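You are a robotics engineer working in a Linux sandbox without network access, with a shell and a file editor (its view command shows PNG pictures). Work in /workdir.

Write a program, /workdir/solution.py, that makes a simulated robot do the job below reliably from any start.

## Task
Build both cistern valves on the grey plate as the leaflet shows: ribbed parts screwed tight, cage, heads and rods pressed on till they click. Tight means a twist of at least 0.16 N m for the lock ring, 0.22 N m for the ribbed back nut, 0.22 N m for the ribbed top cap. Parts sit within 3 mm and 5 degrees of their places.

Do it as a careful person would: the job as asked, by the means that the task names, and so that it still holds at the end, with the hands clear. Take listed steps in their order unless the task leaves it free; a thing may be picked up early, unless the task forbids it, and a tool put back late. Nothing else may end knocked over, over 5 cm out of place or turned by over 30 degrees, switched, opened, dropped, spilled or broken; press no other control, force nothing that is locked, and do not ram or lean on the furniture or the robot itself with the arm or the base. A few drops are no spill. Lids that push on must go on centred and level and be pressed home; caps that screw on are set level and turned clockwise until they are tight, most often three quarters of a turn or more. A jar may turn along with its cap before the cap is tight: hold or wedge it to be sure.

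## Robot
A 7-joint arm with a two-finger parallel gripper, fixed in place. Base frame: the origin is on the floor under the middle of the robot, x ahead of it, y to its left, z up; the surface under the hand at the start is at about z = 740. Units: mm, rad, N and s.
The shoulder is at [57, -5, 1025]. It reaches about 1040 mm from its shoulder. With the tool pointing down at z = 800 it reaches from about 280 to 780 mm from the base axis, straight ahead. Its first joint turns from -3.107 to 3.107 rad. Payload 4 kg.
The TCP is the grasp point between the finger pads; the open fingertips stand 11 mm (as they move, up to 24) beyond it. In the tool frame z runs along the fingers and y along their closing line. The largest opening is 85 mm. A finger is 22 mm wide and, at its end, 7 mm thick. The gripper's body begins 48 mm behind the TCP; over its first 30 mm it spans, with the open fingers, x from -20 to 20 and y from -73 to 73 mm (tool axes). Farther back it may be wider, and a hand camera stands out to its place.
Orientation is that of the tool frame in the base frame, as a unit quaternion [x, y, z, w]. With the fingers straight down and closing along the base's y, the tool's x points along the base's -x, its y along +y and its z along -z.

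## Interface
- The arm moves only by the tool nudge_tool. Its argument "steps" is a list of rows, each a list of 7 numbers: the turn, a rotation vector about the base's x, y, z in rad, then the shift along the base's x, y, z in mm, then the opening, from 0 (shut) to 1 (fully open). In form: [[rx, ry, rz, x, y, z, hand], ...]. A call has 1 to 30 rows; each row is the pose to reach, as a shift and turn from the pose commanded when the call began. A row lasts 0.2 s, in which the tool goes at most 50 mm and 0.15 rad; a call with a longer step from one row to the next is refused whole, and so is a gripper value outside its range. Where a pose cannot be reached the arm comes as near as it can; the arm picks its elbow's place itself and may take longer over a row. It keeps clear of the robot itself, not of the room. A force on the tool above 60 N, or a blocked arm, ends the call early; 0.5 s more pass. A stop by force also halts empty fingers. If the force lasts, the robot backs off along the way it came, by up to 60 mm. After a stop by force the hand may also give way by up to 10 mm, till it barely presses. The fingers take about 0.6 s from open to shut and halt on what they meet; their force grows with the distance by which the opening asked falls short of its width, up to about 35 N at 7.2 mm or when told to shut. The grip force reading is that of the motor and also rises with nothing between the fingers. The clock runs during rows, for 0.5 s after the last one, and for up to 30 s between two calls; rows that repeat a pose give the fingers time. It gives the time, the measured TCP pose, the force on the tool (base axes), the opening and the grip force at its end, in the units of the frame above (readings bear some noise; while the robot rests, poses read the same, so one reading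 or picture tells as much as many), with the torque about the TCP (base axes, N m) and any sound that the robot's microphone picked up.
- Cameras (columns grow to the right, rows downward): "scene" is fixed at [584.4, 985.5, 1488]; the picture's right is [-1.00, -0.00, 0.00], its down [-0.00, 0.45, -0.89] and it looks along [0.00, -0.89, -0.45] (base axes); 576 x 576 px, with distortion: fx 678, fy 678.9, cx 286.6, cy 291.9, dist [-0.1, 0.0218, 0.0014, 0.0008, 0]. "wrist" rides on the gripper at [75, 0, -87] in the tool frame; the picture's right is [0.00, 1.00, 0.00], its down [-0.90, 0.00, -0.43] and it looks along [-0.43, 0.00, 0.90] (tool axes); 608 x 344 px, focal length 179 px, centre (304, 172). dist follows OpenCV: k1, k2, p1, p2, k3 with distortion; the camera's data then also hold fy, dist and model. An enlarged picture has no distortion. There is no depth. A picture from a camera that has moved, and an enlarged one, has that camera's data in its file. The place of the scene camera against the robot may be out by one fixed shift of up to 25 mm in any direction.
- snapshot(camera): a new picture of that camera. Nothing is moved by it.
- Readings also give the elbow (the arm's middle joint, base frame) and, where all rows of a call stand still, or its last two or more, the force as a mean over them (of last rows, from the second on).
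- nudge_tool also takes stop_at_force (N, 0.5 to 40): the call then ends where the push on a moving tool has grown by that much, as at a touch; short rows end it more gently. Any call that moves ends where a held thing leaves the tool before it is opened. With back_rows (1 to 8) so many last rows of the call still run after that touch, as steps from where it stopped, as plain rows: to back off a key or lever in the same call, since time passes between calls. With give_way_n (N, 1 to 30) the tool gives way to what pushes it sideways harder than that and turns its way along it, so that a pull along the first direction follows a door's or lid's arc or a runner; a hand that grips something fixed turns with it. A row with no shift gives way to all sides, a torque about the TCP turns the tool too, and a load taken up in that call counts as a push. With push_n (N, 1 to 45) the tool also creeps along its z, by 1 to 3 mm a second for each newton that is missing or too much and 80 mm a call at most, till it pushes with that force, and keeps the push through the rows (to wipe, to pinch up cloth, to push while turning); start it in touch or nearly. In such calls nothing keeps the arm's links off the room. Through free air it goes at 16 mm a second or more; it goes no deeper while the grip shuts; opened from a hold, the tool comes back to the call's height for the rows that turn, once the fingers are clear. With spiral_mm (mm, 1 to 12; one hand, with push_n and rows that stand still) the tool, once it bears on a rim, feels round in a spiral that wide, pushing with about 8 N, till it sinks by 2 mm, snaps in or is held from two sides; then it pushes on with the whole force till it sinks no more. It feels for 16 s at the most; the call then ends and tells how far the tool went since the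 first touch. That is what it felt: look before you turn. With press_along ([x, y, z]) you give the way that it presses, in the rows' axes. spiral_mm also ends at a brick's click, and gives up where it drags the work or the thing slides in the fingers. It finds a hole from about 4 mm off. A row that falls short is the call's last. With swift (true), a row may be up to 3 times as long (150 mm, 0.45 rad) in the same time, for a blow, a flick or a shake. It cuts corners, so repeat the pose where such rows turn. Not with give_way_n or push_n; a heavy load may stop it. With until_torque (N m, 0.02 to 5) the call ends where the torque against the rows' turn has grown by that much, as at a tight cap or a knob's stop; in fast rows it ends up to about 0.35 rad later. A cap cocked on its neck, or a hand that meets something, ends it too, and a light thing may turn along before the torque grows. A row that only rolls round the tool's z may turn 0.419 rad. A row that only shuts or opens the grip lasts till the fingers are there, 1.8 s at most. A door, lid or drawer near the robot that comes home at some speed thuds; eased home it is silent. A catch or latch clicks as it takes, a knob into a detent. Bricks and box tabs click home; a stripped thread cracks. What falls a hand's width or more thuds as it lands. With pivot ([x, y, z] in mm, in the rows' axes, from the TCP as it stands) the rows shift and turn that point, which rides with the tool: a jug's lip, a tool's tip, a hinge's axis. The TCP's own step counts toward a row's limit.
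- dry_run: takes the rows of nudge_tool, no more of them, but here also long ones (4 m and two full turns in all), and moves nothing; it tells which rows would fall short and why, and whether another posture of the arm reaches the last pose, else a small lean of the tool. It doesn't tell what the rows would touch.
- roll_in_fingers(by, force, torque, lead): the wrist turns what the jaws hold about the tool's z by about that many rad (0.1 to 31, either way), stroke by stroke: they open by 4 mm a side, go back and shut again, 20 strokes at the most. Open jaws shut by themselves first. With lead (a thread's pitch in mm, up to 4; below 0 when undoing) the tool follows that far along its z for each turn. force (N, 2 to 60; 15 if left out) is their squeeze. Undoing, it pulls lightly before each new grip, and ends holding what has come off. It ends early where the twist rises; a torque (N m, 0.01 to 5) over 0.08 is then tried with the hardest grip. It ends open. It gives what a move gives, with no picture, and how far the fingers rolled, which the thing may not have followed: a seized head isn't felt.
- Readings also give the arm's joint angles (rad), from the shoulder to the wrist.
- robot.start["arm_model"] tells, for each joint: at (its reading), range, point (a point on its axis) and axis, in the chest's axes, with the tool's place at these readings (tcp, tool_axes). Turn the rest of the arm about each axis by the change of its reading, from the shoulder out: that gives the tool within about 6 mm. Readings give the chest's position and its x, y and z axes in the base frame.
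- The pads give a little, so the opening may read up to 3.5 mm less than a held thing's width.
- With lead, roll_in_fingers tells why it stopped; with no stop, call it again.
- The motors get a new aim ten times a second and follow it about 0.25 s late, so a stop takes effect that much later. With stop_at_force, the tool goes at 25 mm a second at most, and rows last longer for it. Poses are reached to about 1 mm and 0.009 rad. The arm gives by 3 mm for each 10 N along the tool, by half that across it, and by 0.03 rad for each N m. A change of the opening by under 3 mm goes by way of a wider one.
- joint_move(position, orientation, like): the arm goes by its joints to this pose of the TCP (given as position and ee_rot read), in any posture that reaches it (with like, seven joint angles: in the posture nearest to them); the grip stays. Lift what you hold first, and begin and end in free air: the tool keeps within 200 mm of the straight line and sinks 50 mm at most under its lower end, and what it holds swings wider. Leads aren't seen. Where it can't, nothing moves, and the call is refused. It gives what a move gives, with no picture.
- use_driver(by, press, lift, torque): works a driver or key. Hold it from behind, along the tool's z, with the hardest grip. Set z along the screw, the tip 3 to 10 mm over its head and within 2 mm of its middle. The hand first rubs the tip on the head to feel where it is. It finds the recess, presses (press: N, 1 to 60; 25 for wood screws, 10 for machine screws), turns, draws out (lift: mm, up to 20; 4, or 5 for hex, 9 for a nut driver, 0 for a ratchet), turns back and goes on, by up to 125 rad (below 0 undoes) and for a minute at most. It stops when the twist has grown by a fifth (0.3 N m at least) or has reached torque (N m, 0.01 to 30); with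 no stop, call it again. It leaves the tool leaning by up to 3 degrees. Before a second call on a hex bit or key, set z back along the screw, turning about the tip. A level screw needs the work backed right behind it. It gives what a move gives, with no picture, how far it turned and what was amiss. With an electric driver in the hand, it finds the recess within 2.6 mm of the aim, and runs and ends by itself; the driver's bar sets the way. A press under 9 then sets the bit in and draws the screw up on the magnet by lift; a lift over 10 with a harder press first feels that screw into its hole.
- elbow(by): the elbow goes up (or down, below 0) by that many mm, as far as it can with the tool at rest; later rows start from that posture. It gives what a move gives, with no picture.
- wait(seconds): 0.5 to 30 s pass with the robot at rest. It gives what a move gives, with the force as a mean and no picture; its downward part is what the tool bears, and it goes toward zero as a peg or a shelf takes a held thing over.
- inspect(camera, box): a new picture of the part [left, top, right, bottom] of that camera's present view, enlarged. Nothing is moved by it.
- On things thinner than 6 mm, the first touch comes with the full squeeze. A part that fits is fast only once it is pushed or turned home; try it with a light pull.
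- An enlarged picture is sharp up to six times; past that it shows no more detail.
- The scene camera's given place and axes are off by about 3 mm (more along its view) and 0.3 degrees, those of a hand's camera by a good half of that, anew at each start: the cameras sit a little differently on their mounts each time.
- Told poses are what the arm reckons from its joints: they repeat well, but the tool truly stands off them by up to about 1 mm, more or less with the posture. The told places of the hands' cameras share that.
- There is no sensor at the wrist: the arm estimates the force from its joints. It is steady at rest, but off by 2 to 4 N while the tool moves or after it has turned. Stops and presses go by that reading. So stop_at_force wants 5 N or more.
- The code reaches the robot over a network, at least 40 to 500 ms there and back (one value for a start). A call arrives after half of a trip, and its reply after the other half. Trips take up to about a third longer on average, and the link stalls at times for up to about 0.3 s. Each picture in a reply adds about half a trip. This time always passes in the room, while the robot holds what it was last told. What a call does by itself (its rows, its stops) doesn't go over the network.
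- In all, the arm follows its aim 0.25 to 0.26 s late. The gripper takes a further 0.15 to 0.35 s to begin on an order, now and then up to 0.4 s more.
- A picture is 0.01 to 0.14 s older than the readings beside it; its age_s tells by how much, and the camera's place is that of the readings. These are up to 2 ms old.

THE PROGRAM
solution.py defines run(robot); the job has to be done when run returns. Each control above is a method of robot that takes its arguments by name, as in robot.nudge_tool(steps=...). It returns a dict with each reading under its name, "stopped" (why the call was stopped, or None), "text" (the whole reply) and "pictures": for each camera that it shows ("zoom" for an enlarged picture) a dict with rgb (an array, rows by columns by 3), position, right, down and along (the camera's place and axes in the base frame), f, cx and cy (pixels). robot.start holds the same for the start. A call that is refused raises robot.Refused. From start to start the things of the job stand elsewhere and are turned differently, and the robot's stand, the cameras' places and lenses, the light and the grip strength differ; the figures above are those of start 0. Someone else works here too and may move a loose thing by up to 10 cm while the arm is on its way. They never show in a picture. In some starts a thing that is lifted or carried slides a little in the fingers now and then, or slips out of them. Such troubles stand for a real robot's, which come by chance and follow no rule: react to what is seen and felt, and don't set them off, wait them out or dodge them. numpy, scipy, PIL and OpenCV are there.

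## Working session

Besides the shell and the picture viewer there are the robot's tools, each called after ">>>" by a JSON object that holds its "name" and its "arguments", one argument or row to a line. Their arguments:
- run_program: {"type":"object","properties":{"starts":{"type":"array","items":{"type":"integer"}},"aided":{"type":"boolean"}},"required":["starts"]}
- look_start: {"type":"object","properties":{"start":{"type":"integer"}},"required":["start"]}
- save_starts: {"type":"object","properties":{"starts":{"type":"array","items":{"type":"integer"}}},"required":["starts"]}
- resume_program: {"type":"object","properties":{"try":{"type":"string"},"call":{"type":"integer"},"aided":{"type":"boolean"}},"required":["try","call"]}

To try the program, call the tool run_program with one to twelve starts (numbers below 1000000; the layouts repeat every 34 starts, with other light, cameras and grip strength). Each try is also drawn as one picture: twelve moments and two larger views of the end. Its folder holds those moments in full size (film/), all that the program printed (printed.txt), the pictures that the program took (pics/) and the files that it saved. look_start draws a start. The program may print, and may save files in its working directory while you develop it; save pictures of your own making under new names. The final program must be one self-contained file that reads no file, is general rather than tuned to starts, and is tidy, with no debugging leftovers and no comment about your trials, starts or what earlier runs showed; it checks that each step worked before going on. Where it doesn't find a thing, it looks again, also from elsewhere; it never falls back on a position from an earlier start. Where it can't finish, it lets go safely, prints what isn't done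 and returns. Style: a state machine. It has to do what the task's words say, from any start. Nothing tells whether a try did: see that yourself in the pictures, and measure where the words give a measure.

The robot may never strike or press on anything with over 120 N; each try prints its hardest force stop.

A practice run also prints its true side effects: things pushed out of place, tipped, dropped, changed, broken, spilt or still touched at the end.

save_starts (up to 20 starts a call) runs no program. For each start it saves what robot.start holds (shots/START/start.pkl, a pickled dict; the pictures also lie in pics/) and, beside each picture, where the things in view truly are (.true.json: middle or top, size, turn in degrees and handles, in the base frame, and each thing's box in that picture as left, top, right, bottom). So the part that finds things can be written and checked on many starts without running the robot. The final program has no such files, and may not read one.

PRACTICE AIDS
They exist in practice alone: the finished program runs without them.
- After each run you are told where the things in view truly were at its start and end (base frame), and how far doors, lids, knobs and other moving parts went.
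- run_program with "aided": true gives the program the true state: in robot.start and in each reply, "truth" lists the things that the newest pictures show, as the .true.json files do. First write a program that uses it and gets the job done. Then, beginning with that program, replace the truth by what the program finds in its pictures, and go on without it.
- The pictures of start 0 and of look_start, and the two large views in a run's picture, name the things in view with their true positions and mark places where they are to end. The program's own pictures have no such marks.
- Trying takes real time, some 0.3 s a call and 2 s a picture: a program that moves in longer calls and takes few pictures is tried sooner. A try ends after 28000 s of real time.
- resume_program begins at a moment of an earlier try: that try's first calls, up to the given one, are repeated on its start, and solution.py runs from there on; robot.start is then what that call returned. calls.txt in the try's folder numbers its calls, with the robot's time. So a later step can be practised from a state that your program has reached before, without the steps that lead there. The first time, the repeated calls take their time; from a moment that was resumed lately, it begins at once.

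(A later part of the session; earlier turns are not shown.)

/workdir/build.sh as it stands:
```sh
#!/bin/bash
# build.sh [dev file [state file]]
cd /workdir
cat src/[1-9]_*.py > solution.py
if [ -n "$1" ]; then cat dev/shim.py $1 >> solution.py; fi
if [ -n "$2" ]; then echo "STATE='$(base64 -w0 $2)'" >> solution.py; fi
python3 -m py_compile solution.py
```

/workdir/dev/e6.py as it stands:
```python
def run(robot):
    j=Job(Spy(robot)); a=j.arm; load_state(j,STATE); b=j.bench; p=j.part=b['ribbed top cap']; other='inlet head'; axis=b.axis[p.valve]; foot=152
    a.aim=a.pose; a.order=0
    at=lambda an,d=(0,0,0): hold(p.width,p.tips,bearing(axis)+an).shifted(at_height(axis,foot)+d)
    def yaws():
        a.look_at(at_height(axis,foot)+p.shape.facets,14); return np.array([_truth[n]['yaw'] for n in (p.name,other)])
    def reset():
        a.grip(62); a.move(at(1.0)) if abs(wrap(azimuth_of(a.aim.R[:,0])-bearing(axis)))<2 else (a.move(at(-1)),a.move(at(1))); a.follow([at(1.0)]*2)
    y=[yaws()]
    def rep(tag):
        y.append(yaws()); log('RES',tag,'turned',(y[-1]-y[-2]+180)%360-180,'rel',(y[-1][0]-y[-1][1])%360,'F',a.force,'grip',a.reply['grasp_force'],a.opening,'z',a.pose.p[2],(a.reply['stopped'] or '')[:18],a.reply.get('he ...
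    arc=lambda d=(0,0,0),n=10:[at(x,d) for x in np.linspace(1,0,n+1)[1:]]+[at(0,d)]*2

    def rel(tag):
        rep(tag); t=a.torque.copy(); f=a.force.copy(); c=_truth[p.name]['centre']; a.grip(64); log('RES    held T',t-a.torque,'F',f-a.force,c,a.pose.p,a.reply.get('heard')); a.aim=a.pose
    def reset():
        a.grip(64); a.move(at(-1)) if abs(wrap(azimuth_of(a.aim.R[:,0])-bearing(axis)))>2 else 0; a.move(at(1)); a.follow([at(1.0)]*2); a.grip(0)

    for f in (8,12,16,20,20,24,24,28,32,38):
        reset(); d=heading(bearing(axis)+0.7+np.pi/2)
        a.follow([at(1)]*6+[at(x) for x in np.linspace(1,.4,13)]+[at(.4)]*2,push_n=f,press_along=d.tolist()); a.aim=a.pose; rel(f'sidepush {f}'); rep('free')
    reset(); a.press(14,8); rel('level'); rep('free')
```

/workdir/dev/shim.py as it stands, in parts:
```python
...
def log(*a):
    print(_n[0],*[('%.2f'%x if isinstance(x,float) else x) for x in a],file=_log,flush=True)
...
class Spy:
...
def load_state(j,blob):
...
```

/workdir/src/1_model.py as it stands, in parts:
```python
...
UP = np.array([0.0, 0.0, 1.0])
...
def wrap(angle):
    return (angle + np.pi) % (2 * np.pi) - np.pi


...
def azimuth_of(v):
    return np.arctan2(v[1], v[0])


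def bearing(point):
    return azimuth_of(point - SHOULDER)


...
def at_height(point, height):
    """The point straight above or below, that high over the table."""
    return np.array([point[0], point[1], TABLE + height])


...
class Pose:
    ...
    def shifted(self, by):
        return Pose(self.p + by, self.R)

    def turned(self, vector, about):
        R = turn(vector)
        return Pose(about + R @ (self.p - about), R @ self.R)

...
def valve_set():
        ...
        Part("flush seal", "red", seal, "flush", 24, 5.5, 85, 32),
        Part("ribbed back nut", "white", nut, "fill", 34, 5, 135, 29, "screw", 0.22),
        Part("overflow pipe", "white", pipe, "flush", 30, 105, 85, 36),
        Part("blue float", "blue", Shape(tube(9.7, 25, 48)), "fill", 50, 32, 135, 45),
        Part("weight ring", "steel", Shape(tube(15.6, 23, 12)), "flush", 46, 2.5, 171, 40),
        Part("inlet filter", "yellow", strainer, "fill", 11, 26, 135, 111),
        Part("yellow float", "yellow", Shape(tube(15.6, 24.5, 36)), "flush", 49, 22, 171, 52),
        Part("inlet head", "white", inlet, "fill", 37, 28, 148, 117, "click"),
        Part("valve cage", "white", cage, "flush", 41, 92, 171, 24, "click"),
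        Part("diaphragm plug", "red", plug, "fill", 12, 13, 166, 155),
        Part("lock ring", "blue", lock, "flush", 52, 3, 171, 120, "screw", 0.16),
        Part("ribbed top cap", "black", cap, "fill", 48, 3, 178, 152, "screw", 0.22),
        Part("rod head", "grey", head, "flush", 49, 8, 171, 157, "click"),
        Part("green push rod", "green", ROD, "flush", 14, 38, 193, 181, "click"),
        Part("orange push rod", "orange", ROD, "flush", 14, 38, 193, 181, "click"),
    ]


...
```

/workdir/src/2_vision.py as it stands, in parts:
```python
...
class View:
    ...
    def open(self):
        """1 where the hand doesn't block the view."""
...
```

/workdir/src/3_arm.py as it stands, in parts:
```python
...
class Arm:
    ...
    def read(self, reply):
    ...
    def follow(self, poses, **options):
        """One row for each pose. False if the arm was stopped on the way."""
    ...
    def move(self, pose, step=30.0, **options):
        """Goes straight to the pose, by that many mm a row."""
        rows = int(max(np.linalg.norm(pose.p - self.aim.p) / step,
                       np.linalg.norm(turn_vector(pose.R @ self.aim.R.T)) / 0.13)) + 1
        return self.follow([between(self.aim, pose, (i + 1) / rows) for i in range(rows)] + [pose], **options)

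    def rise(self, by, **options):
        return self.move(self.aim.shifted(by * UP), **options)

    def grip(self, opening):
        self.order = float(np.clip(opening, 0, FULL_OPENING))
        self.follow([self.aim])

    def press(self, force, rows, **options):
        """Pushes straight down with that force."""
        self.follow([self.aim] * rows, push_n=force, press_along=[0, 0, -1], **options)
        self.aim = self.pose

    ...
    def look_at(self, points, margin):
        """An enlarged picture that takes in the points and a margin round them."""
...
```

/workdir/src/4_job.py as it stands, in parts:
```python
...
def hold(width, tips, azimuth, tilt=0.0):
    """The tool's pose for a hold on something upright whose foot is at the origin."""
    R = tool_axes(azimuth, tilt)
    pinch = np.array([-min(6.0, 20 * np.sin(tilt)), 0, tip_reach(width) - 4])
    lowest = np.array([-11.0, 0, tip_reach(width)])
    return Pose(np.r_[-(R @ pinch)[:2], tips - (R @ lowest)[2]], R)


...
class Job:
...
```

```bash
cd /workdir; grep -h 'RES\|side \[' $(ls -td runs/*|head -1)/log.txt | sed 's/free turned.*rel \([0-9]*\).*None/free \1/'; grep -h heard $(ls -td runs/*|head -1)/log.txt | cut -c1-30
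cat > dev/e7.py <<'E'
def run(robot):
    j=Job(Spy(robot)); a=j.arm; load_state(j,STATE); b=j.bench; p=j.part=b['lock ring']; other='valve cage'; axis=b.axis[p.valve]; foot=122.5
    a.aim=a.pose; a.order=0
    at=lambda an,d=(0,0,0): hold(p.width,p.tips,bearing(axis)+an).shifted(at_height(axis,foot)+d)
    def yaws():
        a.look_at(at_height(axis,foot)+p.shape.facets,14); return np.array([_truth[n]['yaw'] for n in (p.name,other)])
    y=[yaws()]
    def rep(tag):
        y.append(yaws()); log('RES',tag,'turned',(y[-1]-y[-2]+180)%360-180,'rel',(y[-1][0]-y[-1][1])%360,'F',a.force,a.opening,'z',a.pose.p[2],(a.reply['stopped'] or '')[:18],a.reply.get('heard'),_truth[other]['tilt'],_truth[other]['foot_top_z'][0]-740,_truth[p.name]['foot_top_z'][0]-740)
    def rel(tag):
        rep(tag); t=a.torque.copy(); f=a.force.copy(); a.grip(68); log('RES    held T',t-a.torque,'F',f-a.force,a.reply.get('heard')); a.aim=a.pose
    def reset():
        a.grip(68); a.move(at(-1)) if abs(wrap(azimuth_of(a.aim.R[:,0])-bearing(axis)))>2 else 0; a.move(at(1)); a.follow([at(1.0)]*2); a.grip(0)
    reset()
    for k in range(4): a.rise(1); rep('pull')
    a.rise(-4,step=1); a.press(20,6); rel('press')
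    for f in (8,12,12,15,15,18,18):
        reset(); a.follow([at(1)]*6+[at(x) for x in np.linspace(1,-1,16)]+[at(-1)]*1,push_n=f,press_along=[0,0,-1]); a.aim=a.pose; rel(f'push {f}')
    a.grip(68); a.move(at(1,(0,0,26))); a.grip(35)
    for f in (20,30,40,45):
        a.move(at(1,(0,0,20))); 
        a.follow([at(1,(0,0,20))]*8+[at(x,(0,0,20)) for x in np.linspace(1,0,14)]+[at(0,(0,0,20))]*1,push_n=f,press_along=[0,0,-1]); a.aim=a.pose; rep(f'top {f}'); t=a.torque.copy(); a.rise(18); a.follow([a.aim]); log('RES    T',t,a.torque); a.aim=a.pose
E
./build.sh dev/e7.py runs/010_start74/state0050.gz
```

```text
79 RES sidepush 8 turned [-34. -35.] rel 216.00 F [-0.99 -7.95 -2.69] grip 36.10 46.80 z 916.60  None 2 117.00
80 RES    held T [-0.27  0.01  0.06] F [ 0.32 -5.65  0.1 ] [490.0, -356.0, 901.0] [ 489.9 -355.5  916.5] None
81 RES free 216 2 117.00
87 RES sidepush 12 turned [-35. -34.] rel 215.00 F [  2.86 -11.94  -2.71] grip 35.30 47.20 z 917.30  None 4 117.00
88 RES    held T [-0.51 -0.2   0.1 ] F [ 3.46 -9.09 -0.35] [491.0, -354.0, 901.0] [ 492.5 -354.8  917.2] None
89 RES free 215 3 117.00
95 RES sidepush 16 turned [-29. -28.] rel 214.00 F [  5.03 -16.45  -0.89] grip 32.80 47.20 z 918.10  None 5 116.00
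96 RES    held T [-0.59 -0.03 -0.03] F [  4.78 -13.91   0.06] [491.0, -354.0, 902.0] [ 491.2 -353.   918.1] None
97 RES free 214 3 117.00
103 RES sidepush 20 turned [-29. -29.] rel 214.00 F [  6.04 -19.82  -1.43] grip 34.30 47.20 z 917.70  None 5 117.00
104 RES    held T [-0.54 -0.04  0.12] F [  5.33 -16.75   0.46] [491.0, -354.0, 902.0] [ 491.  -353.2  917.8] None
105 RES free 213 2 118.00
111 RES sidepush 20 turned [-29. -29.] rel 213.00 F [  6.56 -20.19  -0.12] grip 35.40 47.20 z 917.10  None 5 116.00
112 RES    held T [-0.67 -0.06  0.17] F [  5.59 -18.22   2.73] [491.0, -354.0, 902.0] [ 491.4 -353.9  917.1] None
113 RES free 212 2 117.00
119 RES sidepush 24 turned [-29. -28.] rel 211.00 F [  5.36 -24.15  -0.9 ] grip 35.90 47.20 z 916.40  None 6 115.00
120 RES    held T [-0.9  -0.07  0.13] F [  5.72 -20.72   0.27] [491.0, -353.0, 901.0] [ 489.8 -352.1  916.6] None
121 RES free 210 2 117.00
127 RES sidepush 24 turned [-30. -27.] rel 207.00 F [  3.97 -23.54  -0.34] grip 35.20 47.60 z 916.60  None 6 115.00
128 RES    held T [-0.56 -0.16  0.02] F [  3.9  -20.38   2.3 ] [491.0, -353.0, 901.0] [ 490.7 -353.2  916.7] None
129 RES free 207 3 116.00
135 RES sidepush 28 turned [-29. -29.] rel 207.00 F [  5.63 -26.5    0.13] grip 35.50 47.20 z 917.60  None 6 116.00
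136 RES    held T [-0.64 -0.27  0.15] F [  6.   -24.05   2.31] [491.0, -353.0, 901.0] [ 491.5 -353.8  917.8] None
137 RES free 206 3 117.00
143 RES sidepush 32 turned [-29. -30.] rel 207.00 F [  5.83 -32.33   2.37] grip 35.40 47.20 z 916.90  None 6 115.00
144 RES    held T [-0.39 -0.06 -0.08] F [ 1.97 -4.4   0.8 ] [492.0, -353.0, 901.0] [ 489.2 -342.4  913.5] None
145 RES free 207 5 116.00
151 RES sidepush 38 turned [18. 21.] rel 204.00 F [  5.53 -35.83  -1.5 ] grip 32.40 47.60 z 918.50 stopped in row 21: None 7 115.00
152 RES    held T [-0.03 -0.05 -0.02] F [  5.79 -33.13   0.13] [492.0, -352.0, 901.0] [ 503.4 -355.2  918.8] None
153 RES free 204 3 117.00
159 RES level turned [0. 0.] rel 204.00 F [-2.74 -2.96 11.96] grip 35.40 48.00 z 916.10  None 3 116.00
160 RES    held T [-0.14  0.02  0.03] F [-1.88  0.06 13.69] [492.0, -355.0, 900.0] [ 491.  -355.5  916.1] None
161 RES free 204 3 116.00
```

>>> {"name": "resume_program", "arguments": {
  "try": "010_start74",
  "call": 136,
  "aided": true
}}

```text
start 74: the program ran to its end; ended at 502 s after 92 calls; force stops 0; side effects: cv ring is still touched; picture: runs/015_start74/film.png
truly, at the start (base frame, mm): flush seal middle [739.0, -167.0, 747.0], turned -125.0 degrees; overflow pipe middle [672.0, -351.0, 807.0], turned 99.0 degrees; weight ring middle [431.0, -180.0, 746.0], turned -45.0 degrees; yellow float middle [462.0, -250.0, 758.0], turned -168.0 degrees; rubber washer middle [289.0, -399.0, 744.0], turned 148.0 degrees; blue float middle [199.0, -672.0, 764.0], turned 131.0 degrees; inlet filter middle [142.0, -433.0, 758.0], turned -177.0 degrees; diaphragm plug middle [350.0, -304.0, 751.0], turned 51.0 degrees; valve cage middle [562.0, -178.0, 796.0], turned -151.0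 degrees; lock ring middle [759.0, 29.0, 749.0], turned 72.0 degrees; rod head middle [599.0, 28.0, 758.0], turned 44.0 degrees; green push rod middle [292.0, -257.0, 768.0], turned 76.0 degrees; orange push rod middle [325.0, -447.0, 768.0], turned -92.0 degrees; ribbed back nut middle [563.0, -434.0, 748.0], turned -166.0 degrees; inlet head middle [384.0, -460.0, 764.0], turned 157.0 degrees; ribbed top cap middle [300.0, -570.0, 748.0], turned -35.0 degrees
truly, at the end (base frame, mm): flush seal middle [739.0, -167.0, 747.0], turned -125.0 degrees; overflow pipe middle [672.0, -351.0, 807.0], turned 99.0 degrees; weight ring middle [431.0, -180.0, 746.0], turned -45.0 degrees; yellow float middle [462.0, -250.0, 758.0], turned -168.0 degrees; rubber washer middle [289.0, -399.0, 744.0], turned 148.0 degrees; blue float middle [199.0, -672.0, 764.0], turned 131.0 degrees; inlet filter middle [142.0, -433.0, 758.0], turned -177.0 degrees; diaphragm plug middle [350.0, -304.0, 751.0], turned 51.0 degrees; valve cage middle [565.0, -282.0, 820.0], turned 6.0 degrees; lock ring middle [565.0, -282.0, 870.0], turned -154.0 degrees; rod head middle [599.0, 28.0, 758.0], turned 44.0 degrees; green push rod middle [292.0, -257.0, 768.0], turned 76.0 degrees; orange push rod middle [325.0, -447.0, 768.0], turned -92.0 degrees; ribbed back nut middle [563.0, -434.0, 748.0], turned -166.0 degrees; inlet head middle [384.0, -460.0, 764.0], turned 157.0 degrees; ribbed top cap middle [300.0, -570.0, 748.0], turned -35.0 degrees
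```

```bash
cd /workdir; grep -h 'RES\|side \[' $(ls -td runs/*|head -1)/log.txt ; grep -h heard $(ls -td runs/*|head -1)/log.txt | sed 's/ > .*{.heard/ /'
```

```text
60 RES pull turned [0. 0.] rel 112.00 F [-2.7 -1.5  3.6] 51.50 z 887.20  None 0 25.00 124.00
62 RES pull turned [0. 0.] rel 112.00 F [-2.8 -2.   2.2] 51.50 z 887.70  None 0 26.00 125.00
64 RES pull turned [0. 0.] rel 112.00 F [-2.7 -1.6  1.8] 51.50 z 888.90  None 0 27.00 125.00
66 RES pull turned [0. 0.] rel 112.00 F [-2.9 -1.8  1.5] 51.50 z 889.80  None 0 28.00 126.00
69 RES press turned [0. 0.] rel 112.00 F [-3.96  0.3  17.36] 51.50 z 885.70  None 0 24.00 122.00
70 RES    held T [0.14 0.3  0.04] F [-1.33  1.13 14.22] None
76 RES push 8 turned [-114.   -3.] rel 1.00 F [-0.6  0.2  5.7] 51.50 z 874.10  None 0 24.00 122.00
77 RES    held T [ 0.   -0.04  0.06] F [1.19 0.82 4.16] None
83 RES push 12 turned [-114.   -1.] rel 248.00 F [-0.8  2.7 10.9] 50.80 z 882.20  None 1 24.00 120.00
84 RES    held T [-0.08 -0.04 -0.01] F [0.8  1.99 8.75] None
90 RES push 12 turned [-114.  -81.] rel 215.00 F [-0.9  1.3 11.8] 50.80 z 878.80  None 0 24.00 120.00
91 RES    held T [ 0.01 -0.08  0.12] F [0.28 2.33 9.92] None
97 RES push 15 turned [-115. -111.] rel 211.00 F [-2.1  3.  14.2] 51.50 z 879.70  None 2 24.00 120.00
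98 RES    held T [-0.05  0.   -0.02] F [-0.37  3.28 12.17] None
104 RES push 15 turned [-114. -113.] rel 210.00 F [ 0.3  2.6 15.3] 52.00 z 877.10  None 2 24.00 120.00
105 RES    held T [-0.09  0.18  0.17] F [ 0.25  2.53 13.03] None
111 RES push 18 turned [-111. -110.] rel 209.00 F [-1.3  3.6 16.9] 51.50 z 875.00  None 1 24.00 120.00
112 RES    held T [-0.06  0.09  0.16] F [ 0.41  4.2  15.53] None
118 RES push 18 turned [-113. -111.] rel 207.00 F [-1.8  3.1 17.9] 50.40 z 875.20  None 1 24.00 120.00
119 RES    held T [-0.08  0.25  0.09] F [ 0.48  3.84 16.65] None
125 RES top 20 turned [-8. -7.] rel 206.00 F [-7.7  0.8 19.3] 37.30 z 902.40  None 3 24.00 120.00
127 RES    T [ 0.12 -0.06 -0.17] [-0.05 -0.38 -0.15]
130 RES top 30 turned [-24. -18.] rel 200.00 F [-5.9 -2.  31. ] 37.30 z 901.10  None 0 24.00 120.00
132 RES    T [-0.02 -0.11  0.13] [ 0.13 -0.26 -0.21]
135 RES top 40 turned [-9. -9.] rel 200.00 F [-3.  -5.  40.4] 39.10 z 900.00  None 0 24.00 120.00
137 RES    T [-0.15 -0.17  0.18] [-0.08 -0.23 -0.12]
140 RES top 45 turned [-11. -11.] rel 200.00 F [-6.  -3.4 44.8] 41.20 z 899.70  None 0 24.00 120.00
142 RES    T [ 0.   -0.09  0.15] [ 0.01 -0.4  -0.3 ]
121   ': 'snap'}
122   ': 'pop'}
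```

```bash
cd /workdir && tmp/L 015_start74 117 126 200
cat > dev/e8.py <<'E'
def run(robot):
    j=Job(Spy(robot)); a=j.arm; load_state(j,STATE); b=j.bench; p=j.part=b['valve cage']; axis=b.axis[p.valve]; foot=24
    a.aim=a.pose; a.order=0; home=a.pose
    def rep(tag):
        h=a.reply.get('heard'); a.look_at(at_height(axis,foot)+p.shape.facets,14); t=_truth[p.name]; log('RES',tag,'F',a.force,'T',a.torque,'dp',a.pose.p-home.p,(a.reply['stopped'] or '')[:18],h,'yaw',t['yaw'],'tilt',t['tilt'],t['foot_top_z'][0]-740); return h
    rep('start')
    for tq in (.3,.4):
        A=[a.aim.turned(-x*UP,axis) for x in np.linspace(0,.6,8)]; a.follow(A,until_torque=tq); rep('twist'); a.grip(55); rep('open'); a.grip(0); rep('shut')
    for k in range(8):
        a.rise(1)
        if rep('pull'): break
    a.rise(1); rep('pull')
    for k in range(14):
        a.rise(-1)
        if rep('push') or a.force[2]>25: break
    a.move(Pose(home.p,a.aim.R),2); rep('home')
    a.rise(12,step=2); rep('up')
    for k in range(16):
        a.rise(-1.2)
        if rep('push') or a.force[2]>25: break
    a.move(Pose(home.p,a.aim.R),2); rep('home')
    for k in range(6):
        a.move(a.aim.shifted(0.7*a.aim.R[:,1]))
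        if rep('side'): break
E
./build.sh dev/e8.py runs/010_start74/state0036.gz
```

```text
117   > nudge {push_n:18,n:23,last:[-0,-0,-2.0,0,0,0,0.0]} [564.8,-281.5,875.2] F [-1.8,3.1,17.9] T [0.06,-0.18,-0.02] w 50.40 q3,6,7 [0.61,1.19,-0.68] t 453.30  
118 RES push 18 turned [-113. -111.] rel 207.00 F [-1.8  3.1 17.9] 50.40 z 875.20  None 1 24.00 120.00
119   > nudge {n:1,last:[0,0,0,0,0,0,0.8]} [564.7,-281.3,875.2] F [-2.28,-0.74,1.25] T [0.14,-0.43,-0.11] w 68.30 q3,6,7 [0.61,1.19,-0.68] t 455.30  
119 RES    held T [-0.08  0.25  0.09] F [ 0.48  3.84 16.65] None
120   > nudge {n:1,last:[0,0,0,0,0,0,0.8]} [564.8,-281.3,875.3] F [-1.95,-0.83,1.14] T [0.18,-0.38,-0.18] w 68.30 q3,6,7 [0.61,1.19,-0.68] t 456.20  
121   > nudge {n:17,last:[-0,-0,2.0,0.09,-1.78,37.1,0.8]} [561.9,-285.1,901.6] F [-2.8,0.2,1.5] T [-0.08,-0.38,-0.24] w 68.30 q3,6,7 [0.11,1.17,1.05] t 460.30  {heard:snap}
122   > nudge {n:1,last:[0,0,0,0,0,0,0.41]} [562.2,-284.3,903.7] F [-2.26,0.6,4.19] T [0.22,-0.21,-0.22] w 35.60 q3,6,7 [0.11,1.18,1.05] t 461.80  {heard:pop}
123   > nudge {n:2,last:[0,0,0,0,0,-6.0,0.41]} [562.5,-283.2,902.5] F [-3.8,1.7,14.3] T [0.6,-0.18,-0.28] w 36.30 q3,6,7 [0.11,1.17,1.05] t 462.80  
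124   > nudge {push_n:20,n:23,last:[0,0,-1.0,0,0,0,0.41]} [561.6,-287.0,902.4] F [-7.7,0.8,19.3] T [0.12,-0.06,-0.17] w 37.30 q3,6,7 [0.35,1.19,0.17] t 468.10  
125 RES top 20 turned [-8. -7.] rel 206.00 F [-7.7  0.8 19.3] 37.30 z 902.40  None 3 24.00 120.00
126   > nudge {n:2,last:[0,0,0,0,0,18.0,0.41]} [562.0,-285.4,909.9] F [-3.1,-0.1,2.5] T [-0.01,-0.41,-0.18] w 38.40 q3,6,7 [0.35,1.22,0.17] t 469.60 stopped in row 2:the held thing left the tool; the 
```

>>> {"name": "resume_program", "arguments": {
  "try": "010_start74",
  "call": 33,
  "aided": true
}}

```text
start 74: the program ran to its end; ended at 133 s after 73 calls; force stops 0; side effects: cv cage is still touched; picture: runs/016_start74/film.png
truly, at the start (base frame, mm): flush seal middle [739.0, -167.0, 747.0], turned -125.0 degrees; overflow pipe middle [672.0, -351.0, 807.0], turned 99.0 degrees; weight ring middle [431.0, -180.0, 746.0], turned -45.0 degrees; yellow float middle [462.0, -250.0, 758.0], turned -168.0 degrees; rubber washer middle [289.0, -399.0, 744.0], turned 148.0 degrees; blue float middle [199.0, -672.0, 764.0], turned 131.0 degrees; inlet filter middle [142.0, -433.0, 758.0], turned -177.0 degrees; diaphragm plug middle [350.0, -304.0, 751.0], turned 51.0 degrees; valve cage middle [562.0, -178.0, 796.0], turned -151.0 degrees; lock ring middle [759.0, 29.0, 749.0], turned 72.0 degrees; rod head middle [599.0, 28.0, 758.0], turned 44.0 degrees; green push rod middle [292.0, -257.0, 768.0], turned 76.0 degrees; orange push rod middle [325.0, -447.0, 768.0], turned -92.0 degrees; ribbed back nut middle [563.0, -434.0, 748.0], turned -166.0 degrees; inlet head middle [384.0, -460.0, 764.0], turned 157.0 degrees; ribbed top cap middle [300.0, -570.0, 748.0],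 turned -35.0 degrees
truly, at the end (base frame, mm): flush seal middle [739.0, -167.0, 747.0], turned -125.0 degrees; overflow pipe middle [672.0, -351.0, 807.0], turned 99.0 degrees; weight ring middle [431.0, -180.0, 746.0], turned -45.0 degrees; yellow float middle [462.0, -250.0, 758.0], turned -168.0 degrees; rubber washer middle [289.0, -399.0, 744.0], turned 148.0 degrees; blue float middle [199.0, -672.0, 764.0], turned 131.0 degrees; inlet filter middle [142.0, -433.0, 758.0], turned -177.0 degrees; diaphragm plug middle [350.0, -304.0, 751.0], turned 51.0 degrees; valve cage middle [566.0, -283.0, 820.0], turned -160.0 degrees; lock ring middle [759.0, 29.0, 749.0], turned 72.0 degrees; rod head middle [599.0, 28.0, 758.0], turned 44.0 degrees; green push rod middle [292.0, -257.0, 768.0], turned 76.0 degrees; orange push rod middle [325.0, -447.0, 768.0], turned -92.0 degrees; ribbed back nut middle [563.0, -434.0, 748.0], turned -166.0 degrees; inlet head middle [384.0, -460.0, 764.0], turned 157.0 degrees; ribbed top cap middle [300.0, -570.0, 748.0], turned -35.0 degrees
```

```bash
cd /workdir; grep -h 'RES\|side \[' $(ls -td runs/*|head -1)/log.txt | sed 's/  */ /g'
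```

```text
39 RES start F [1.19 0.5 0.43] T [-0.11 0.36 0.02] dp [0. 0. 0.] None yaw -158.00 tilt 0 24.00
41 RES twist F [-0.3 1.4 -0.1] T [-0.33 -0.1 -0.26] dp [0. 0. 0.] stopped in row 3: None yaw -159.00 tilt 0 24.00
43 RES open F [-0.33 1.06 -0.34] T [-0.21 -0.14 0.02] dp [0. 0. 0.1] None yaw -159.00 tilt 0 24.00
45 RES shut F [-0.42 1. -0.38] T [-0.21 -0.09 -0.03] dp [0. 0. 0.1] None yaw -159.00 tilt 0 24.00
47 RES twist F [-1.9 -0.8 0.1] T [ 0.12 -0.25 -0.1 ] dp [-0.3 0.2 0.1] stopped in row 3: None yaw -160.00 tilt 0 24.00
49 RES open F [-1.6 -1.01 0.13] T [ 0.17 -0.26 -0.08] dp [-0.3 0.1 0.2] None yaw -160.00 tilt 0 24.00
51 RES shut F [-1.38 -1.02 -0.03] T [ 0.16 -0.24 -0.07] dp [-0.3 0.2 0.2] None yaw -160.00 tilt 0 24.00
53 RES pull F [-0.4 -1.2 -2.7] T [ 0.12 -0.2 0.02] dp [-0.3 0.2 0.2] None yaw -160.00 tilt 0 24.00
55 RES pull F [-0.5 -1. -6. ] T [ 0.15 -0.17 0.06] dp [-0.3 0.2 0.2] None yaw -160.00 tilt 0 24.00
57 RES pull F [-0.7 -1.8 0.6] T [ 0.29 -0.07 0.07] dp [-0.3 0. 2.1] pop yaw -160.00 tilt 0 26.00
59 RES pull F [-0.4 -1.7 -0.3] T [ 0.3 -0.06 0.05] dp [-0.3 0.1 3.4] None yaw -160.00 tilt 0 27.00
61 RES push F [-0.1 -1.3 -0.4] T [ 0.28 -0.06 0.08] dp [-0.3 0. 1.9] None yaw -160.00 tilt 0 26.00
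63 RES push F [-0.1 -1.2 0.5] T [ 0.31 -0.06 0.04] dp [-0.3 0. 1.4] None yaw -160.00 tilt 0 25.00
65 RES push F [-0.2 -1.1 0.7] T [ 0.27 -0.03 0.04] dp [-0.3 0. 1.4] None yaw -160.00 tilt 0 25.00
67 RES push F [-0.2 -1.2 2.7] T [ 0.23 -0.01 0. ] dp [-0.3 0. 1.2] None yaw -160.00 tilt 0 25.00
69 RES push F [-1.3 -0.6 4.1] T [ 0.19 -0.14 0.05] dp [-0.5 0.1 0. ] snap yaw -160.00 tilt 0 24.00
71 RES home F [-0.8 -0.9 3.7] T [ 0.21 -0.12 0.03] dp [-0.5 0.1 0. ] None yaw -160.00 tilt 0 24.00
73 RES up F [ 0.4 -2.2 -1.7] T [ 0.3 -0.1 -0.07] dp [-0.1 -0.2 11.1] pop yaw -160.00 tilt 0 35.00
75 RES push F [ 0.4 -1.2 -1.4] T [ 0.15 0.02 -0.03] dp [-0.2 -0.2 9.9] None yaw -160.00 tilt 0 34.00
77 RES push F [ 0.8 -1.9 -1.5] T [ 0.35 0.04 -0.02] dp [-0.2 -0.1 8.9] None yaw -160.00 tilt 0 33.00
79 RES push F [ 1.3 -1.7 -1.3] T [ 0.33 0.13 -0.05] dp [-0.2 -0.2 7.6] None yaw -160.00 tilt 0 32.00
81 RES push F [ 0.9 -1.7 -1.5] T [ 0.31 -0.01 0.02] dp [-0.1 -0.3 6.6] None yaw -160.00 tilt 0 30.00
83 RES push F [ 0.7 -1.9 -1.8] T [0.44 0.05 0.04] dp [-0.1 -0.1 5.3] None yaw -160.00 tilt 0 29.00
85 RES push F [ 0.4 -2.2 -1.3] T [0.45 0. 0.02] dp [-0.3 -0.3 4.4] None yaw -160.00 tilt 0 28.00
87 RES push F [ 0.7 -2.7 -1.7] T [ 0.4 -0.08 0.12] dp [-0.2 -0.3 3. ] None yaw -160.00 tilt 0 27.00
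89 RES push F [ 0.5 -2.2 -1.5] T [0.38 0. 0.06] dp [ 0. -0.3 2. ] None yaw -160.00 tilt 0 26.00
91 RES push F [ 0.2 -1.8 0. ] T [ 0.33 -0.04 0.04] dp [-0.1 0. 1.3] None yaw -160.00 tilt 0 25.00
93 RES push F [-0.5 -1.7 2.6] T [ 0.32 -0.01 -0.02] dp [-0.1 -0.1 1.1] None yaw -160.00 tilt 0 25.00
95 RES push F [-1.7 -0.9 3.4] T [ 0.25 -0.04 -0.08] dp [-0.3 0. 0.1] snap yaw -160.00 tilt 0 24.00
97 RES home F [-0.1 -1.7 1.7] T [ 0.29 0. -0.03] dp [-0.3 0.1 0.1] None yaw -160.00 tilt 0 24.00
99 RES side F [-0.1 -0.6 2. ] T [ 0.34 0.01 -0.03] dp [-0.3 0. 0.1] None yaw -160.00 tilt 0 24.00
101 RES side F [ 0. -0.5 2.1] T [ 0.33 0.01 -0.04] dp [-0.3 0. 0.1] None yaw -160.00 tilt 0 24.00
103 RES side F [-0.3 1.1 2.3] T [ 0.19 -0.07 -0.03] dp [-0.3 0. 0.1] None yaw -160.00 tilt 0 24.00
105 RES side F [-0.1 2.2 2.5] T [ 0.21 -0.05 -0.01] dp [-0.3 -0.1 0.1] None yaw -160.00 tilt 0 24.00
107 RES side F [-0.1 2.4 2.8] T [ 0.18 -0.01 -0.01] dp [-0.3 -0.1 0.1] None yaw -160.00 tilt 0 24.00
109 RES side F [1.8 2.9 2.3] T [ 0.21 0. -0.03] dp [-0.4 -0.1 0.1] None yaw -160.00 tilt 0 24.00
```

```bash
cd /workdir
cat > dev/e9.py <<'E'
def run(robot):
    j=Job(Spy(robot)); a=j.arm; load_state(j,STATE); b=j.bench; p=j.part=b['inlet head']; axis=b.axis[p.valve]; foot=117
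    a.aim=a.pose; a.order=0; home=a.pose
    def rep(tag):
        h=a.reply.get('heard'); a.look_at(at_height(axis,foot)+p.shape.facets,14); t=_truth[p.name]; log('RES',tag,'F',a.force,'T',a.torque,'dp',a.pose.p-home.p,(a.reply['stopped'] or '')[:18],h,'yaw',t['yaw'],'tilt',t['tilt'],t['foot_top_z'][0]-740); return h
    rep('start')
    for k in range(14):
        a.rise(-1.2)
        if rep('push') or a.force[2]>25: break
    for tq in (.3,.4,.6):
        A=[a.aim.turned(-x*UP,axis) for x in np.linspace(0,.5,8)]; a.follow(A,until_torque=tq); rep('twist'); a.grip(55); rep('open'); a.grip(0)
    for k in range(6):
        a.rise(1.2)
        if rep('pull'): break
E
./build.sh dev/e9.py runs/010_start40/state0036.gz
```

```text
(no output)
```

>>> {"name": "resume_program", "arguments": {
  "try": "010_start40",
  "call": 32,
  "aided": true
}}

```text
start 40: the program ran to its end; ended at 101 s after 50 calls; force stops 0; side effects: cv bowl is still touched; picture: runs/017_start40/film.png
truly, at the start (base frame, mm): flush seal middle [739.0, -167.0, 747.0], turned -125.0 degrees; overflow pipe middle [672.0, -351.0, 807.0], turned 99.0 degrees; weight ring middle [431.0, -180.0, 746.0], turned -45.0 degrees; yellow float middle [462.0, -250.0, 758.0], turned -168.0 degrees; rubber washer middle [289.0, -399.0, 744.0], turned 148.0 degrees; blue float middle [199.0, -672.0, 764.0], turned 131.0 degrees; inlet filter middle [142.0, -433.0, 758.0], turned -177.0 degrees; diaphragm plug middle [350.0, -304.0, 751.0], turned 51.0 degrees; valve cage middle [562.0, -177.0, 796.0], turned -151.0 degrees; lock ring middle [759.0, 30.0, 749.0], turned 72.0 degrees; rod head middle [599.0, 28.0, 758.0], turned 44.0 degrees; green push rod middle [292.0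, -257.0, 768.0], turned 76.0 degrees; orange push rod middle [325.0, -447.0, 768.0], turned -92.0 degrees; ribbed back nut middle [563.0, -434.0, 748.0], turned -166.0 degrees; inlet head middle [384.0, -460.0, 764.0], turned 157.0 degrees; ribbed top cap middle [300.0, -570.0, 748.0], turned -35.0 degrees
truly, at the end (base frame, mm): flush seal middle [739.0, -167.0, 747.0], turned -125.0 degrees; overflow pipe middle [672.0, -351.0, 807.0], turned 99.0 degrees; weight ring middle [431.0, -180.0, 746.0], turned -45.0 degrees; yellow float middle [462.0, -250.0, 758.0], turned -168.0 degrees; rubber washer middle [289.0, -399.0, 744.0], turned 148.0 degrees; blue float middle [199.0, -672.0, 764.0], turned 131.0 degrees; inlet filter middle [142.0, -433.0, 758.0], turned -177.0 degrees; diaphragm plug middle [350.0, -304.0, 751.0], turned 51.0 degrees; valve cage middle [562.0, -177.0, 796.0], turned -151.0 degrees; lock ring middle [759.0, 30.0, 749.0], turned 72.0 degrees; rod head middle [599.0, 28.0, 758.0], turned 44.0 degrees; green push rod middle [292.0, -257.0, 768.0], turned 76.0 degrees; orange push rod middle [325.0, -447.0, 768.0], turned -92.0 degrees; ribbed back nut middle [563.0, -434.0, 748.0], turned -166.0 degrees; inlet head middle [491.0, -357.0, 882.0], turned 88.0 degrees; ribbed top cap middle [300.0, -570.0, 748.0], turned -35.0 degrees
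```

```bash
cd /workdir; grep -h 'RES\|side \[' $(ls -td runs/*|head -1)/log.txt | sed 's/  */ /g'
```

```text
39 RES start F [ 0.82 -0.23 -0.11] T [0.03 0.03 0.07] dp [0. 0. 0.] None yaw 173.00 tilt 0 122.00
41 RES push F [0. 2.4 2.4] T [0.13 0.05 0.08] dp [ 0. -0.1 0. ] None yaw 174.00 tilt 0 122.00
43 RES push F [-0.2 1.7 4.1] T [0.11 0.05 0.07] dp [ 0. -0.1 0. ] None yaw 173.00 tilt 0 122.00
45 RES push F [-0.7 3.1 5.4] T [0.18 0.06 0.04] dp [ 0. -0.2 0. ] None yaw 174.00 tilt 0 122.00
47 RES push F [-1. 2. 6.7] T [0.18 0.06 0.04] dp [ 0. -0.1 0. ] None yaw 173.00 tilt 0 122.00
49 RES push F [-1.3 3.6 8.4] T [0.2 0.11 0.09] dp [ 0. -0.2 -0.1] None yaw 174.00 tilt 1 122.00
51 RES push F [-1.4 2.6 9.1] T [0.09 0.12 0.06] dp [ 0. -0.1 -0.5] None yaw 173.00 tilt 0 122.00
53 RES push F [-1.6 2.6 10.7] T [0.1 0.15 0.08] dp [ 0. -0.3 -1. ] None yaw 173.00 tilt 0 121.00
55 RES push F [-2.1 3. 12.4] T [0.08 0.1 0.1 ] dp [ 0.3 -0.2 -1.4] None yaw 174.00 tilt 1 121.00
57 RES push F [-2.5 3.2 13.9] T [0.06 0.1 0.09] dp [ 0.4 -0.3 -1.7] None yaw 174.00 tilt 1 120.00
59 RES push F [-2. 2.3 10.6] T [0.16 0.04 0.04] dp [ 0.4 -0.6 -5.4] snap yaw 174.00 tilt 1 117.00
61 RES twist F [-1.5 4. 10.1] T [-0.01 0.49 -0.03] dp [ 0.1 -0.5 -5.5] None yaw 145.00 tilt 1 117.00
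63 RES open F [1.42 1.25 0.66] T [-0.04 0.39 -0.17] dp [ 0. -0.5 -5.4] None yaw 145.00 tilt 1 117.00
66 RES twist F [-2.6 3.2 9.5] T [-0.09 0.27 0.28] dp [-0.3 -0.6 -5.4] None yaw 117.00 tilt 1 117.00
68 RES open F [-0.1 0.53 0.1 ] T [-0.18 0.09 0.15] dp [-0.3 -0.5 -5.3] None yaw 117.00 tilt 1 117.00
71 RES twist F [-3.6 4.6 13. ] T [-0.05 0.03 0.12] dp [-0.6 -0.4 -5.2] None yaw 88.00 tilt 1 117.00
73 RES open F [-1.05 1.11 1.71] T [-0.1 -0.17 -0.01] dp [-0.6 -0.3 -5.3] None yaw 88.00 tilt 1 117.00
76 RES pull F [-3. 4. 9.7] T [-0.01 -0.01 -0.04] dp [-0.6 -0.4 -5.1] None yaw 88.00 tilt 1 117.00
78 RES pull F [-2.7 3.6 8.4] T [ 0.02 -0.03 -0.03] dp [-0.6 -0.4 -5.1] None yaw 88.00 tilt 1 117.00
80 RES pull F [-2.4 3.2 6.3] T [-0.05 -0.07 0.02] dp [-0.6 -0.4 -5.1] None yaw 88.00 tilt 1 117.00
82 RES pull F [-2.2 3.1 5.5] T [-0.02 -0.08 -0.04] dp [-0.6 -0.4 -5.1] None yaw 88.00 tilt 1 117.00
84 RES pull F [-1.6 3.4 4. ] T [-0.08 -0.12 -0.01] dp [-0.6 -0.4 -5.1] None yaw 88.00 tilt 1 117.00
86 RES pull F [-1. 3.5 2.8] T [-0.02 -0.04 0. ] dp [-0.5 -0.5 -5.1] None yaw 88.00 tilt 1 117.00
```

```bash
cd /workdir
python3 - <<'E'
s=open('/workdir/dev/e7.py').read()
s=s[:s.index('    reset()\n')]+'''
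    def short(tag):
        h=a.reply.get('heard'); a.look_at(at_height(axis,foot)+p.shape.facets,14); t=_truth[other]; log('RES',tag,'F',a.force,a.pose.p,h,t['centre'],t['yaw'],t['tilt']); return h
    reset(); short('held')
    for lift in (2,4,7,12):
        a.move(at(1,(0,0,lift)),2); short(f'up {lift}')
        for dz in (1.5,.5,-.5,-1.5,-3):
            a.move(at(1,(0,0,dz)),1.5)
            log('RES  dz',dz,a.force,a.pose.p[2],a.reply.get('heard'))
        short('down')
    a.move(at(1)); a.grip(75); short('open'); a.read(a.robot.wait(seconds=8)); short('wait')
    g=lambda dz: hold(60,3,bearing(axis)+1).shifted(at_height(axis,102+dz))
    a.move(g(0),5); a.grip(0); short('cage held')
    for dz in (-1,-2.5,2,4,1.5,.5,-.5,-1.5,-3):
        a.move(g(dz),1.5); log('RES  dz',dz,a.force,a.pose.p[2],a.reply.get('heard'))
    a.grip(75); short('open')
'''
open('/workdir/dev/e10.py','w').write(s)
E
./build.sh dev/e10.py runs/010_start74/state0050.gz
```

```text
(no output)
```

>>> {"name": "resume_program", "arguments": {
  "try": "010_start74",
  "call": 136,
  "aided": true
}}

```text
start 74: the program ran to its end; ended at 404 s after 60 calls; force stops 0; side effects: none; picture: runs/018_start74/film.png
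truly, at the start (base frame, mm): flush seal middle [739.0, -167.0, 747.0], turned -125.0 degrees; overflow pipe middle [672.0, -351.0, 807.0], turned 99.0 degrees; weight ring middle [431.0, -180.0, 746.0], turned -45.0 degrees; yellow float middle [462.0, -250.0, 758.0], turned -168.0 degrees; rubber washer middle [289.0, -399.0, 744.0], turned 148.0 degrees; blue float middle [199.0, -672.0, 764.0], turned 131.0 degrees; inlet filter middle [142.0, -433.0, 758.0], turned -177.0 degrees; diaphragm plug middle [350.0, -304.0, 751.0], turned 51.0 degrees; valve cage middle [562.0, -178.0, 796.0], turned -151.0 degrees; lock ring middle [759.0, 29.0, 749.0], turned 72.0 degrees; rod head middle [599.0, 28.0, 758.0], turned 44.0 degrees; green push rod middle [292.0, -257.0, 768.0], turned 76.0 degrees; orange push rod middle [325.0, -447.0, 768.0], turned -92.0 degrees; ribbed back nut middle [563.0, -434.0, 748.0], turned -166.0 degrees; inlet head middle [384.0, -460.0, 764.0], turned 157.0 degrees; ribbed top cap middle [300.0, -570.0, 748.0], turned -35.0 degrees
truly, at the end (base frame, mm): flush seal middle [739.0, -167.0, 747.0], turned -125.0 degrees; overflow pipe middle [672.0, -351.0, 807.0], turned 99.0 degrees; weight ring middle [431.0, -180.0, 746.0], turned -45.0 degrees; yellow float middle [462.0, -250.0, 758.0], turned -168.0 degrees; rubber washer middle [289.0, -399.0, 744.0], turned 148.0 degrees; blue float middle [199.0, -672.0, 764.0], turned 131.0 degrees; inlet filter middle [142.0, -433.0, 758.0], turned -177.0 degrees; diaphragm plug middle [350.0, -304.0, 751.0], turned 51.0 degrees; valve cage middle [566.0, -283.0, 820.0], turned -139.0 degrees; lock ring middle [566.0, -283.0, 872.0], turned -27.0 degrees; rod head middle [599.0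, 28.0, 758.0], turned 44.0 degrees; green push rod middle [292.0, -257.0, 768.0], turned 76.0 degrees; orange push rod middle [325.0, -447.0, 768.0], turned -92.0 degrees; ribbed back nut middle [563.0, -434.0, 748.0], turned -166.0 degrees; inlet head middle [384.0, -460.0, 764.0], turned 157.0 degrees; ribbed top cap middle [300.0, -570.0, 748.0], turned -35.0 degrees
```

```bash
cd /workdir; grep -h 'RES\|side \[' $(ls -td runs/*|head -1)/log.txt | sed 's/  */ /g'; grep -h heard $(ls -td runs/*|head -1)/log.txt | sed 's/ > .*{.heard/ /'
```

```text
59 RES held F [-2.61 -1.52 2.26] [ 564.7 -283.2 885.9] None [565.0, -283.0, 820.0] -139.00 0
61 RES up 2 F [-2.5 -1.3 1.7] [ 564.9 -283.2 887.9] None [565.0, -283.0, 822.0] -139.00 0
62 RES dz 1.50 [-2.7 -1.5 1.5] 887.50 None
63 RES dz 0.50 [-2.6 -1.4 3.8] 887.00 None
64 RES dz -0.50 [-3.1 -1.3 5.7] 886.80 None
65 RES dz -1.50 [-2.8 -1.2 6.5] 885.90 None
66 RES dz -3 [-3.5 -0.9 7.9] 885.90 None
67 RES down F [-3.5 -0.9 7.9] [ 565.3 -283.4 885.9] None [565.0, -283.0, 820.0] -139.00 0
69 RES up 4 F [-3.4 -1.6 1.2] [ 564.6 -283.3 889.5] None [565.0, -283.0, 824.0] -139.00 0
70 RES dz 1.50 [-3.5 -1.2 2.3] 887.30 None
71 RES dz 0.50 [-3.7 -1.1 4.2] 887.10 None
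72 RES dz -0.50 [-3.9 -1.1 5.6] 886.90 None
73 RES dz -1.50 [-3.7 -1.2 5.7] 886.90 None
74 RES dz -3 [-2.3 -1.2 7.2] 885.90 None
75 RES down F [-2.3 -1.2 7.2] [ 564.9 -283.5 885.9] None [565.0, -283.0, 820.0] -139.00 0
77 RES up 7 F [-1.8 -0.9 0.9] [ 564.4 -283.3 892.9] None [565.0, -283.0, 827.0] -139.00 0
78 RES dz 1.50 [-2.3 -1.3 2.2] 887.00 None
79 RES dz 0.50 [-2.3 -1.2 4.5] 886.80 None
80 RES dz -0.50 [-2.7 -0.9 6.1] 886.60 None
81 RES dz -1.50 [-2.7 -1. 6.1] 886.50 None
82 RES dz -3 [-3.3 -0.1 8.1] 885.70 None
83 RES down F [-3.3 -0.1 8.1] [ 565. -283.5 885.7] None [565.0, -283.0, 820.0] -139.00 0
85 RES up 12 F [-2.7 -1.8 1.3] [ 564.5 -283.5 897.5] None [565.0, -283.0, 832.0] -139.00 0
86 RES dz 1.50 [-2.4 -1.4 2.1] 887.00 None
87 RES dz 0.50 [-2.6 -1.2 4.2] 886.80 None
88 RES dz -0.50 [-2.7 -1.1 5.4] 886.50 None
89 RES dz -1.50 [-2.7 -0.8 5.4] 886.50 None
90 RES dz -3 [-2. -0.4 7.5] 885.60 None
91 RES down F [-2. -0.4 7.5] [ 565.2 -283.3 885.6] None [566.0, -283.0, 820.0] -139.00 0
94 RES open F [-2.4 0.13 2.78] [ 564.7 -283. 885.6] None [565.0, -283.0, 820.0] -139.00 0
96 RES wait F [-2.46 0.24 2.78] [ 564.7 -283. 885.6] None [565.0, -283.0, 820.0] -139.00 0
99 RES cage held F [-0.63 -2.02 2.2 ] [ 565.6 -283.4 863.8] snap [566.0, -283.0, 820.0] -139.00 0
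100 RES dz -1 [ 0.6 -2.3 3.1] 863.80 None
101 RES dz -2.50 [ 0. -1.9 6.2] 863.70 None
102 RES dz 2 [ 1.9 -2.9 0.3] 863.70 None
103 RES dz 4 [ 2.9 -3.3 -2.5] 863.80 None
104 RES dz 1.50 [ 2. -2.8 0.9] 863.80 None
105 RES dz 0.50 [ 1.5 -2.3 2.6] 863.80 None
106 RES dz -0.50 [ 1.1 -1.9 4.1] 863.80 None
107 RES dz -1.50 [ 0.8 -1.5 5.4] 863.80 None
108 RES dz -3 [ 0.5 -1.1 7. ] 863.70 None
110 RES open F [-1.26 -0.9 2.3 ] [ 565.5 -283.4 863.7] None [566.0, -283.0, 820.0] -139.00 0
98   ': 'snap'}
```

```bash
cd /workdir
python3 - <<'E'
s=open('/workdir/dev/e10.py').read()
s=s[:s.index("    reset(); short('held')")].replace("t['yaw'],t['tilt'])","t['yaw'],t['tilt'],'ring',_truth[p.name]['yaw'],_truth[p.name]['foot_top_z'][0]-740,'T',a.torque,(a.reply['stopped'] or '')[:18])")+'''
    g=lambda dz: hold(60,3,bearing(axis)+1).shifted(at_height(axis,102+dz))
    a.grip(75); a.move(at(-1)); a.move(at(1))
    def resnap():
        a.grip(75); a.move(at(1)); a.move(g(0),5); a.grip(0); short('cage held'); a.grip(75); short('open'); a.move(at(1),5)
    resnap(); stops=0
    for k in range(9):
        a.grip(0); h=short('ring held')
        if not h:
            a.follow([at(x,(0,0,-(1-x)*3/6.283-.7)) for x in np.linspace(1,-1,16)]+[at(-1,(0,0,-1.7))],until_torque=[.35,.35,.45,.6,.8,1.2][stops]); stop=a.reply['stopped']; h=short('turned'); foot=max(foot-.95,120); stops+=bool(stop)
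        a.grip(66); h=short('opened') or h
        if h: resnap()
        else: a.move(at(1))
        if stops>5: break
'''
open('/workdir/dev/e11.py','w').write(s)
E
./build.sh dev/e11.py runs/010_start74/state0050.gz
```

```text
(no output)
```

>>> {"name": "resume_program", "arguments": {
  "try": "010_start74",
  "call": 136,
  "aided": true
}}

```text
start 74: the program ran to its end; ended at 476 s after 114 calls; force stops 0; side effects: none; picture: runs/019_start74/film.png
truly, at the start (base frame, mm): flush seal middle [739.0, -167.0, 747.0], turned -125.0 degrees; overflow pipe middle [672.0, -351.0, 807.0], turned 99.0 degrees; weight ring middle [431.0, -180.0, 746.0], turned -45.0 degrees; yellow float middle [462.0, -250.0, 758.0], turned -168.0 degrees; rubber washer middle [289.0, -399.0, 744.0], turned 148.0 degrees; blue float middle [199.0, -672.0, 764.0], turned 131.0 degrees; inlet filter middle [142.0, -433.0, 758.0], turned -177.0 degrees; diaphragm plug middle [350.0, -304.0, 751.0], turned 51.0 degrees; valve cage middle [562.0, -178.0, 796.0], turned -151.0 degrees; lock ring middle [759.0, 29.0, 749.0], turned 72.0 degrees; rod head middle [599.0, 28.0, 758.0], turned 44.0 degrees; green push rod middle [292.0, -257.0, 768.0], turned 76.0 degrees; orange push rod middle [325.0, -447.0, 768.0], turned -92.0 degrees; ribbed back nut middle [563.0, -434.0, 748.0], turned -166.0 degrees; inlet head middle [384.0, -460.0, 764.0], turned 157.0 degrees; ribbed top cap middle [300.0, -570.0, 748.0], turned -35.0 degrees
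truly, at the end (base frame, mm): flush seal middle [739.0, -167.0, 747.0], turned -125.0 degrees; overflow pipe middle [672.0, -351.0, 807.0], turned 99.0 degrees; weight ring middle [431.0, -180.0, 746.0], turned -45.0 degrees; yellow float middle [462.0, -250.0, 758.0], turned -168.0 degrees; rubber washer middle [289.0, -399.0, 744.0], turned 148.0 degrees; blue float middle [199.0, -672.0, 764.0], turned 131.0 degrees; inlet filter middle [142.0, -433.0, 758.0], turned -177.0 degrees; diaphragm plug middle [350.0, -304.0, 751.0], turned 51.0 degrees; valve cage middle [565.0, -283.0, 820.0], turned 54.0 degrees; lock ring middle [565.0, -283.0, 870.0], turned -11.0 degrees; rod head middle [599.0, 28.0, 758.0], turned 44.0 degrees; green push rod middle [292.0, -257.0, 768.0], turned 76.0 degrees; orange push rod middle [325.0, -447.0, 768.0], turned -92.0 degrees; ribbed back nut middle [563.0, -434.0, 748.0], turned -166.0 degrees; inlet head middle [384.0, -460.0, 764.0], turned 157.0 degrees; ribbed top cap middle [300.0, -570.0, 748.0], turned -35.0 degrees
```

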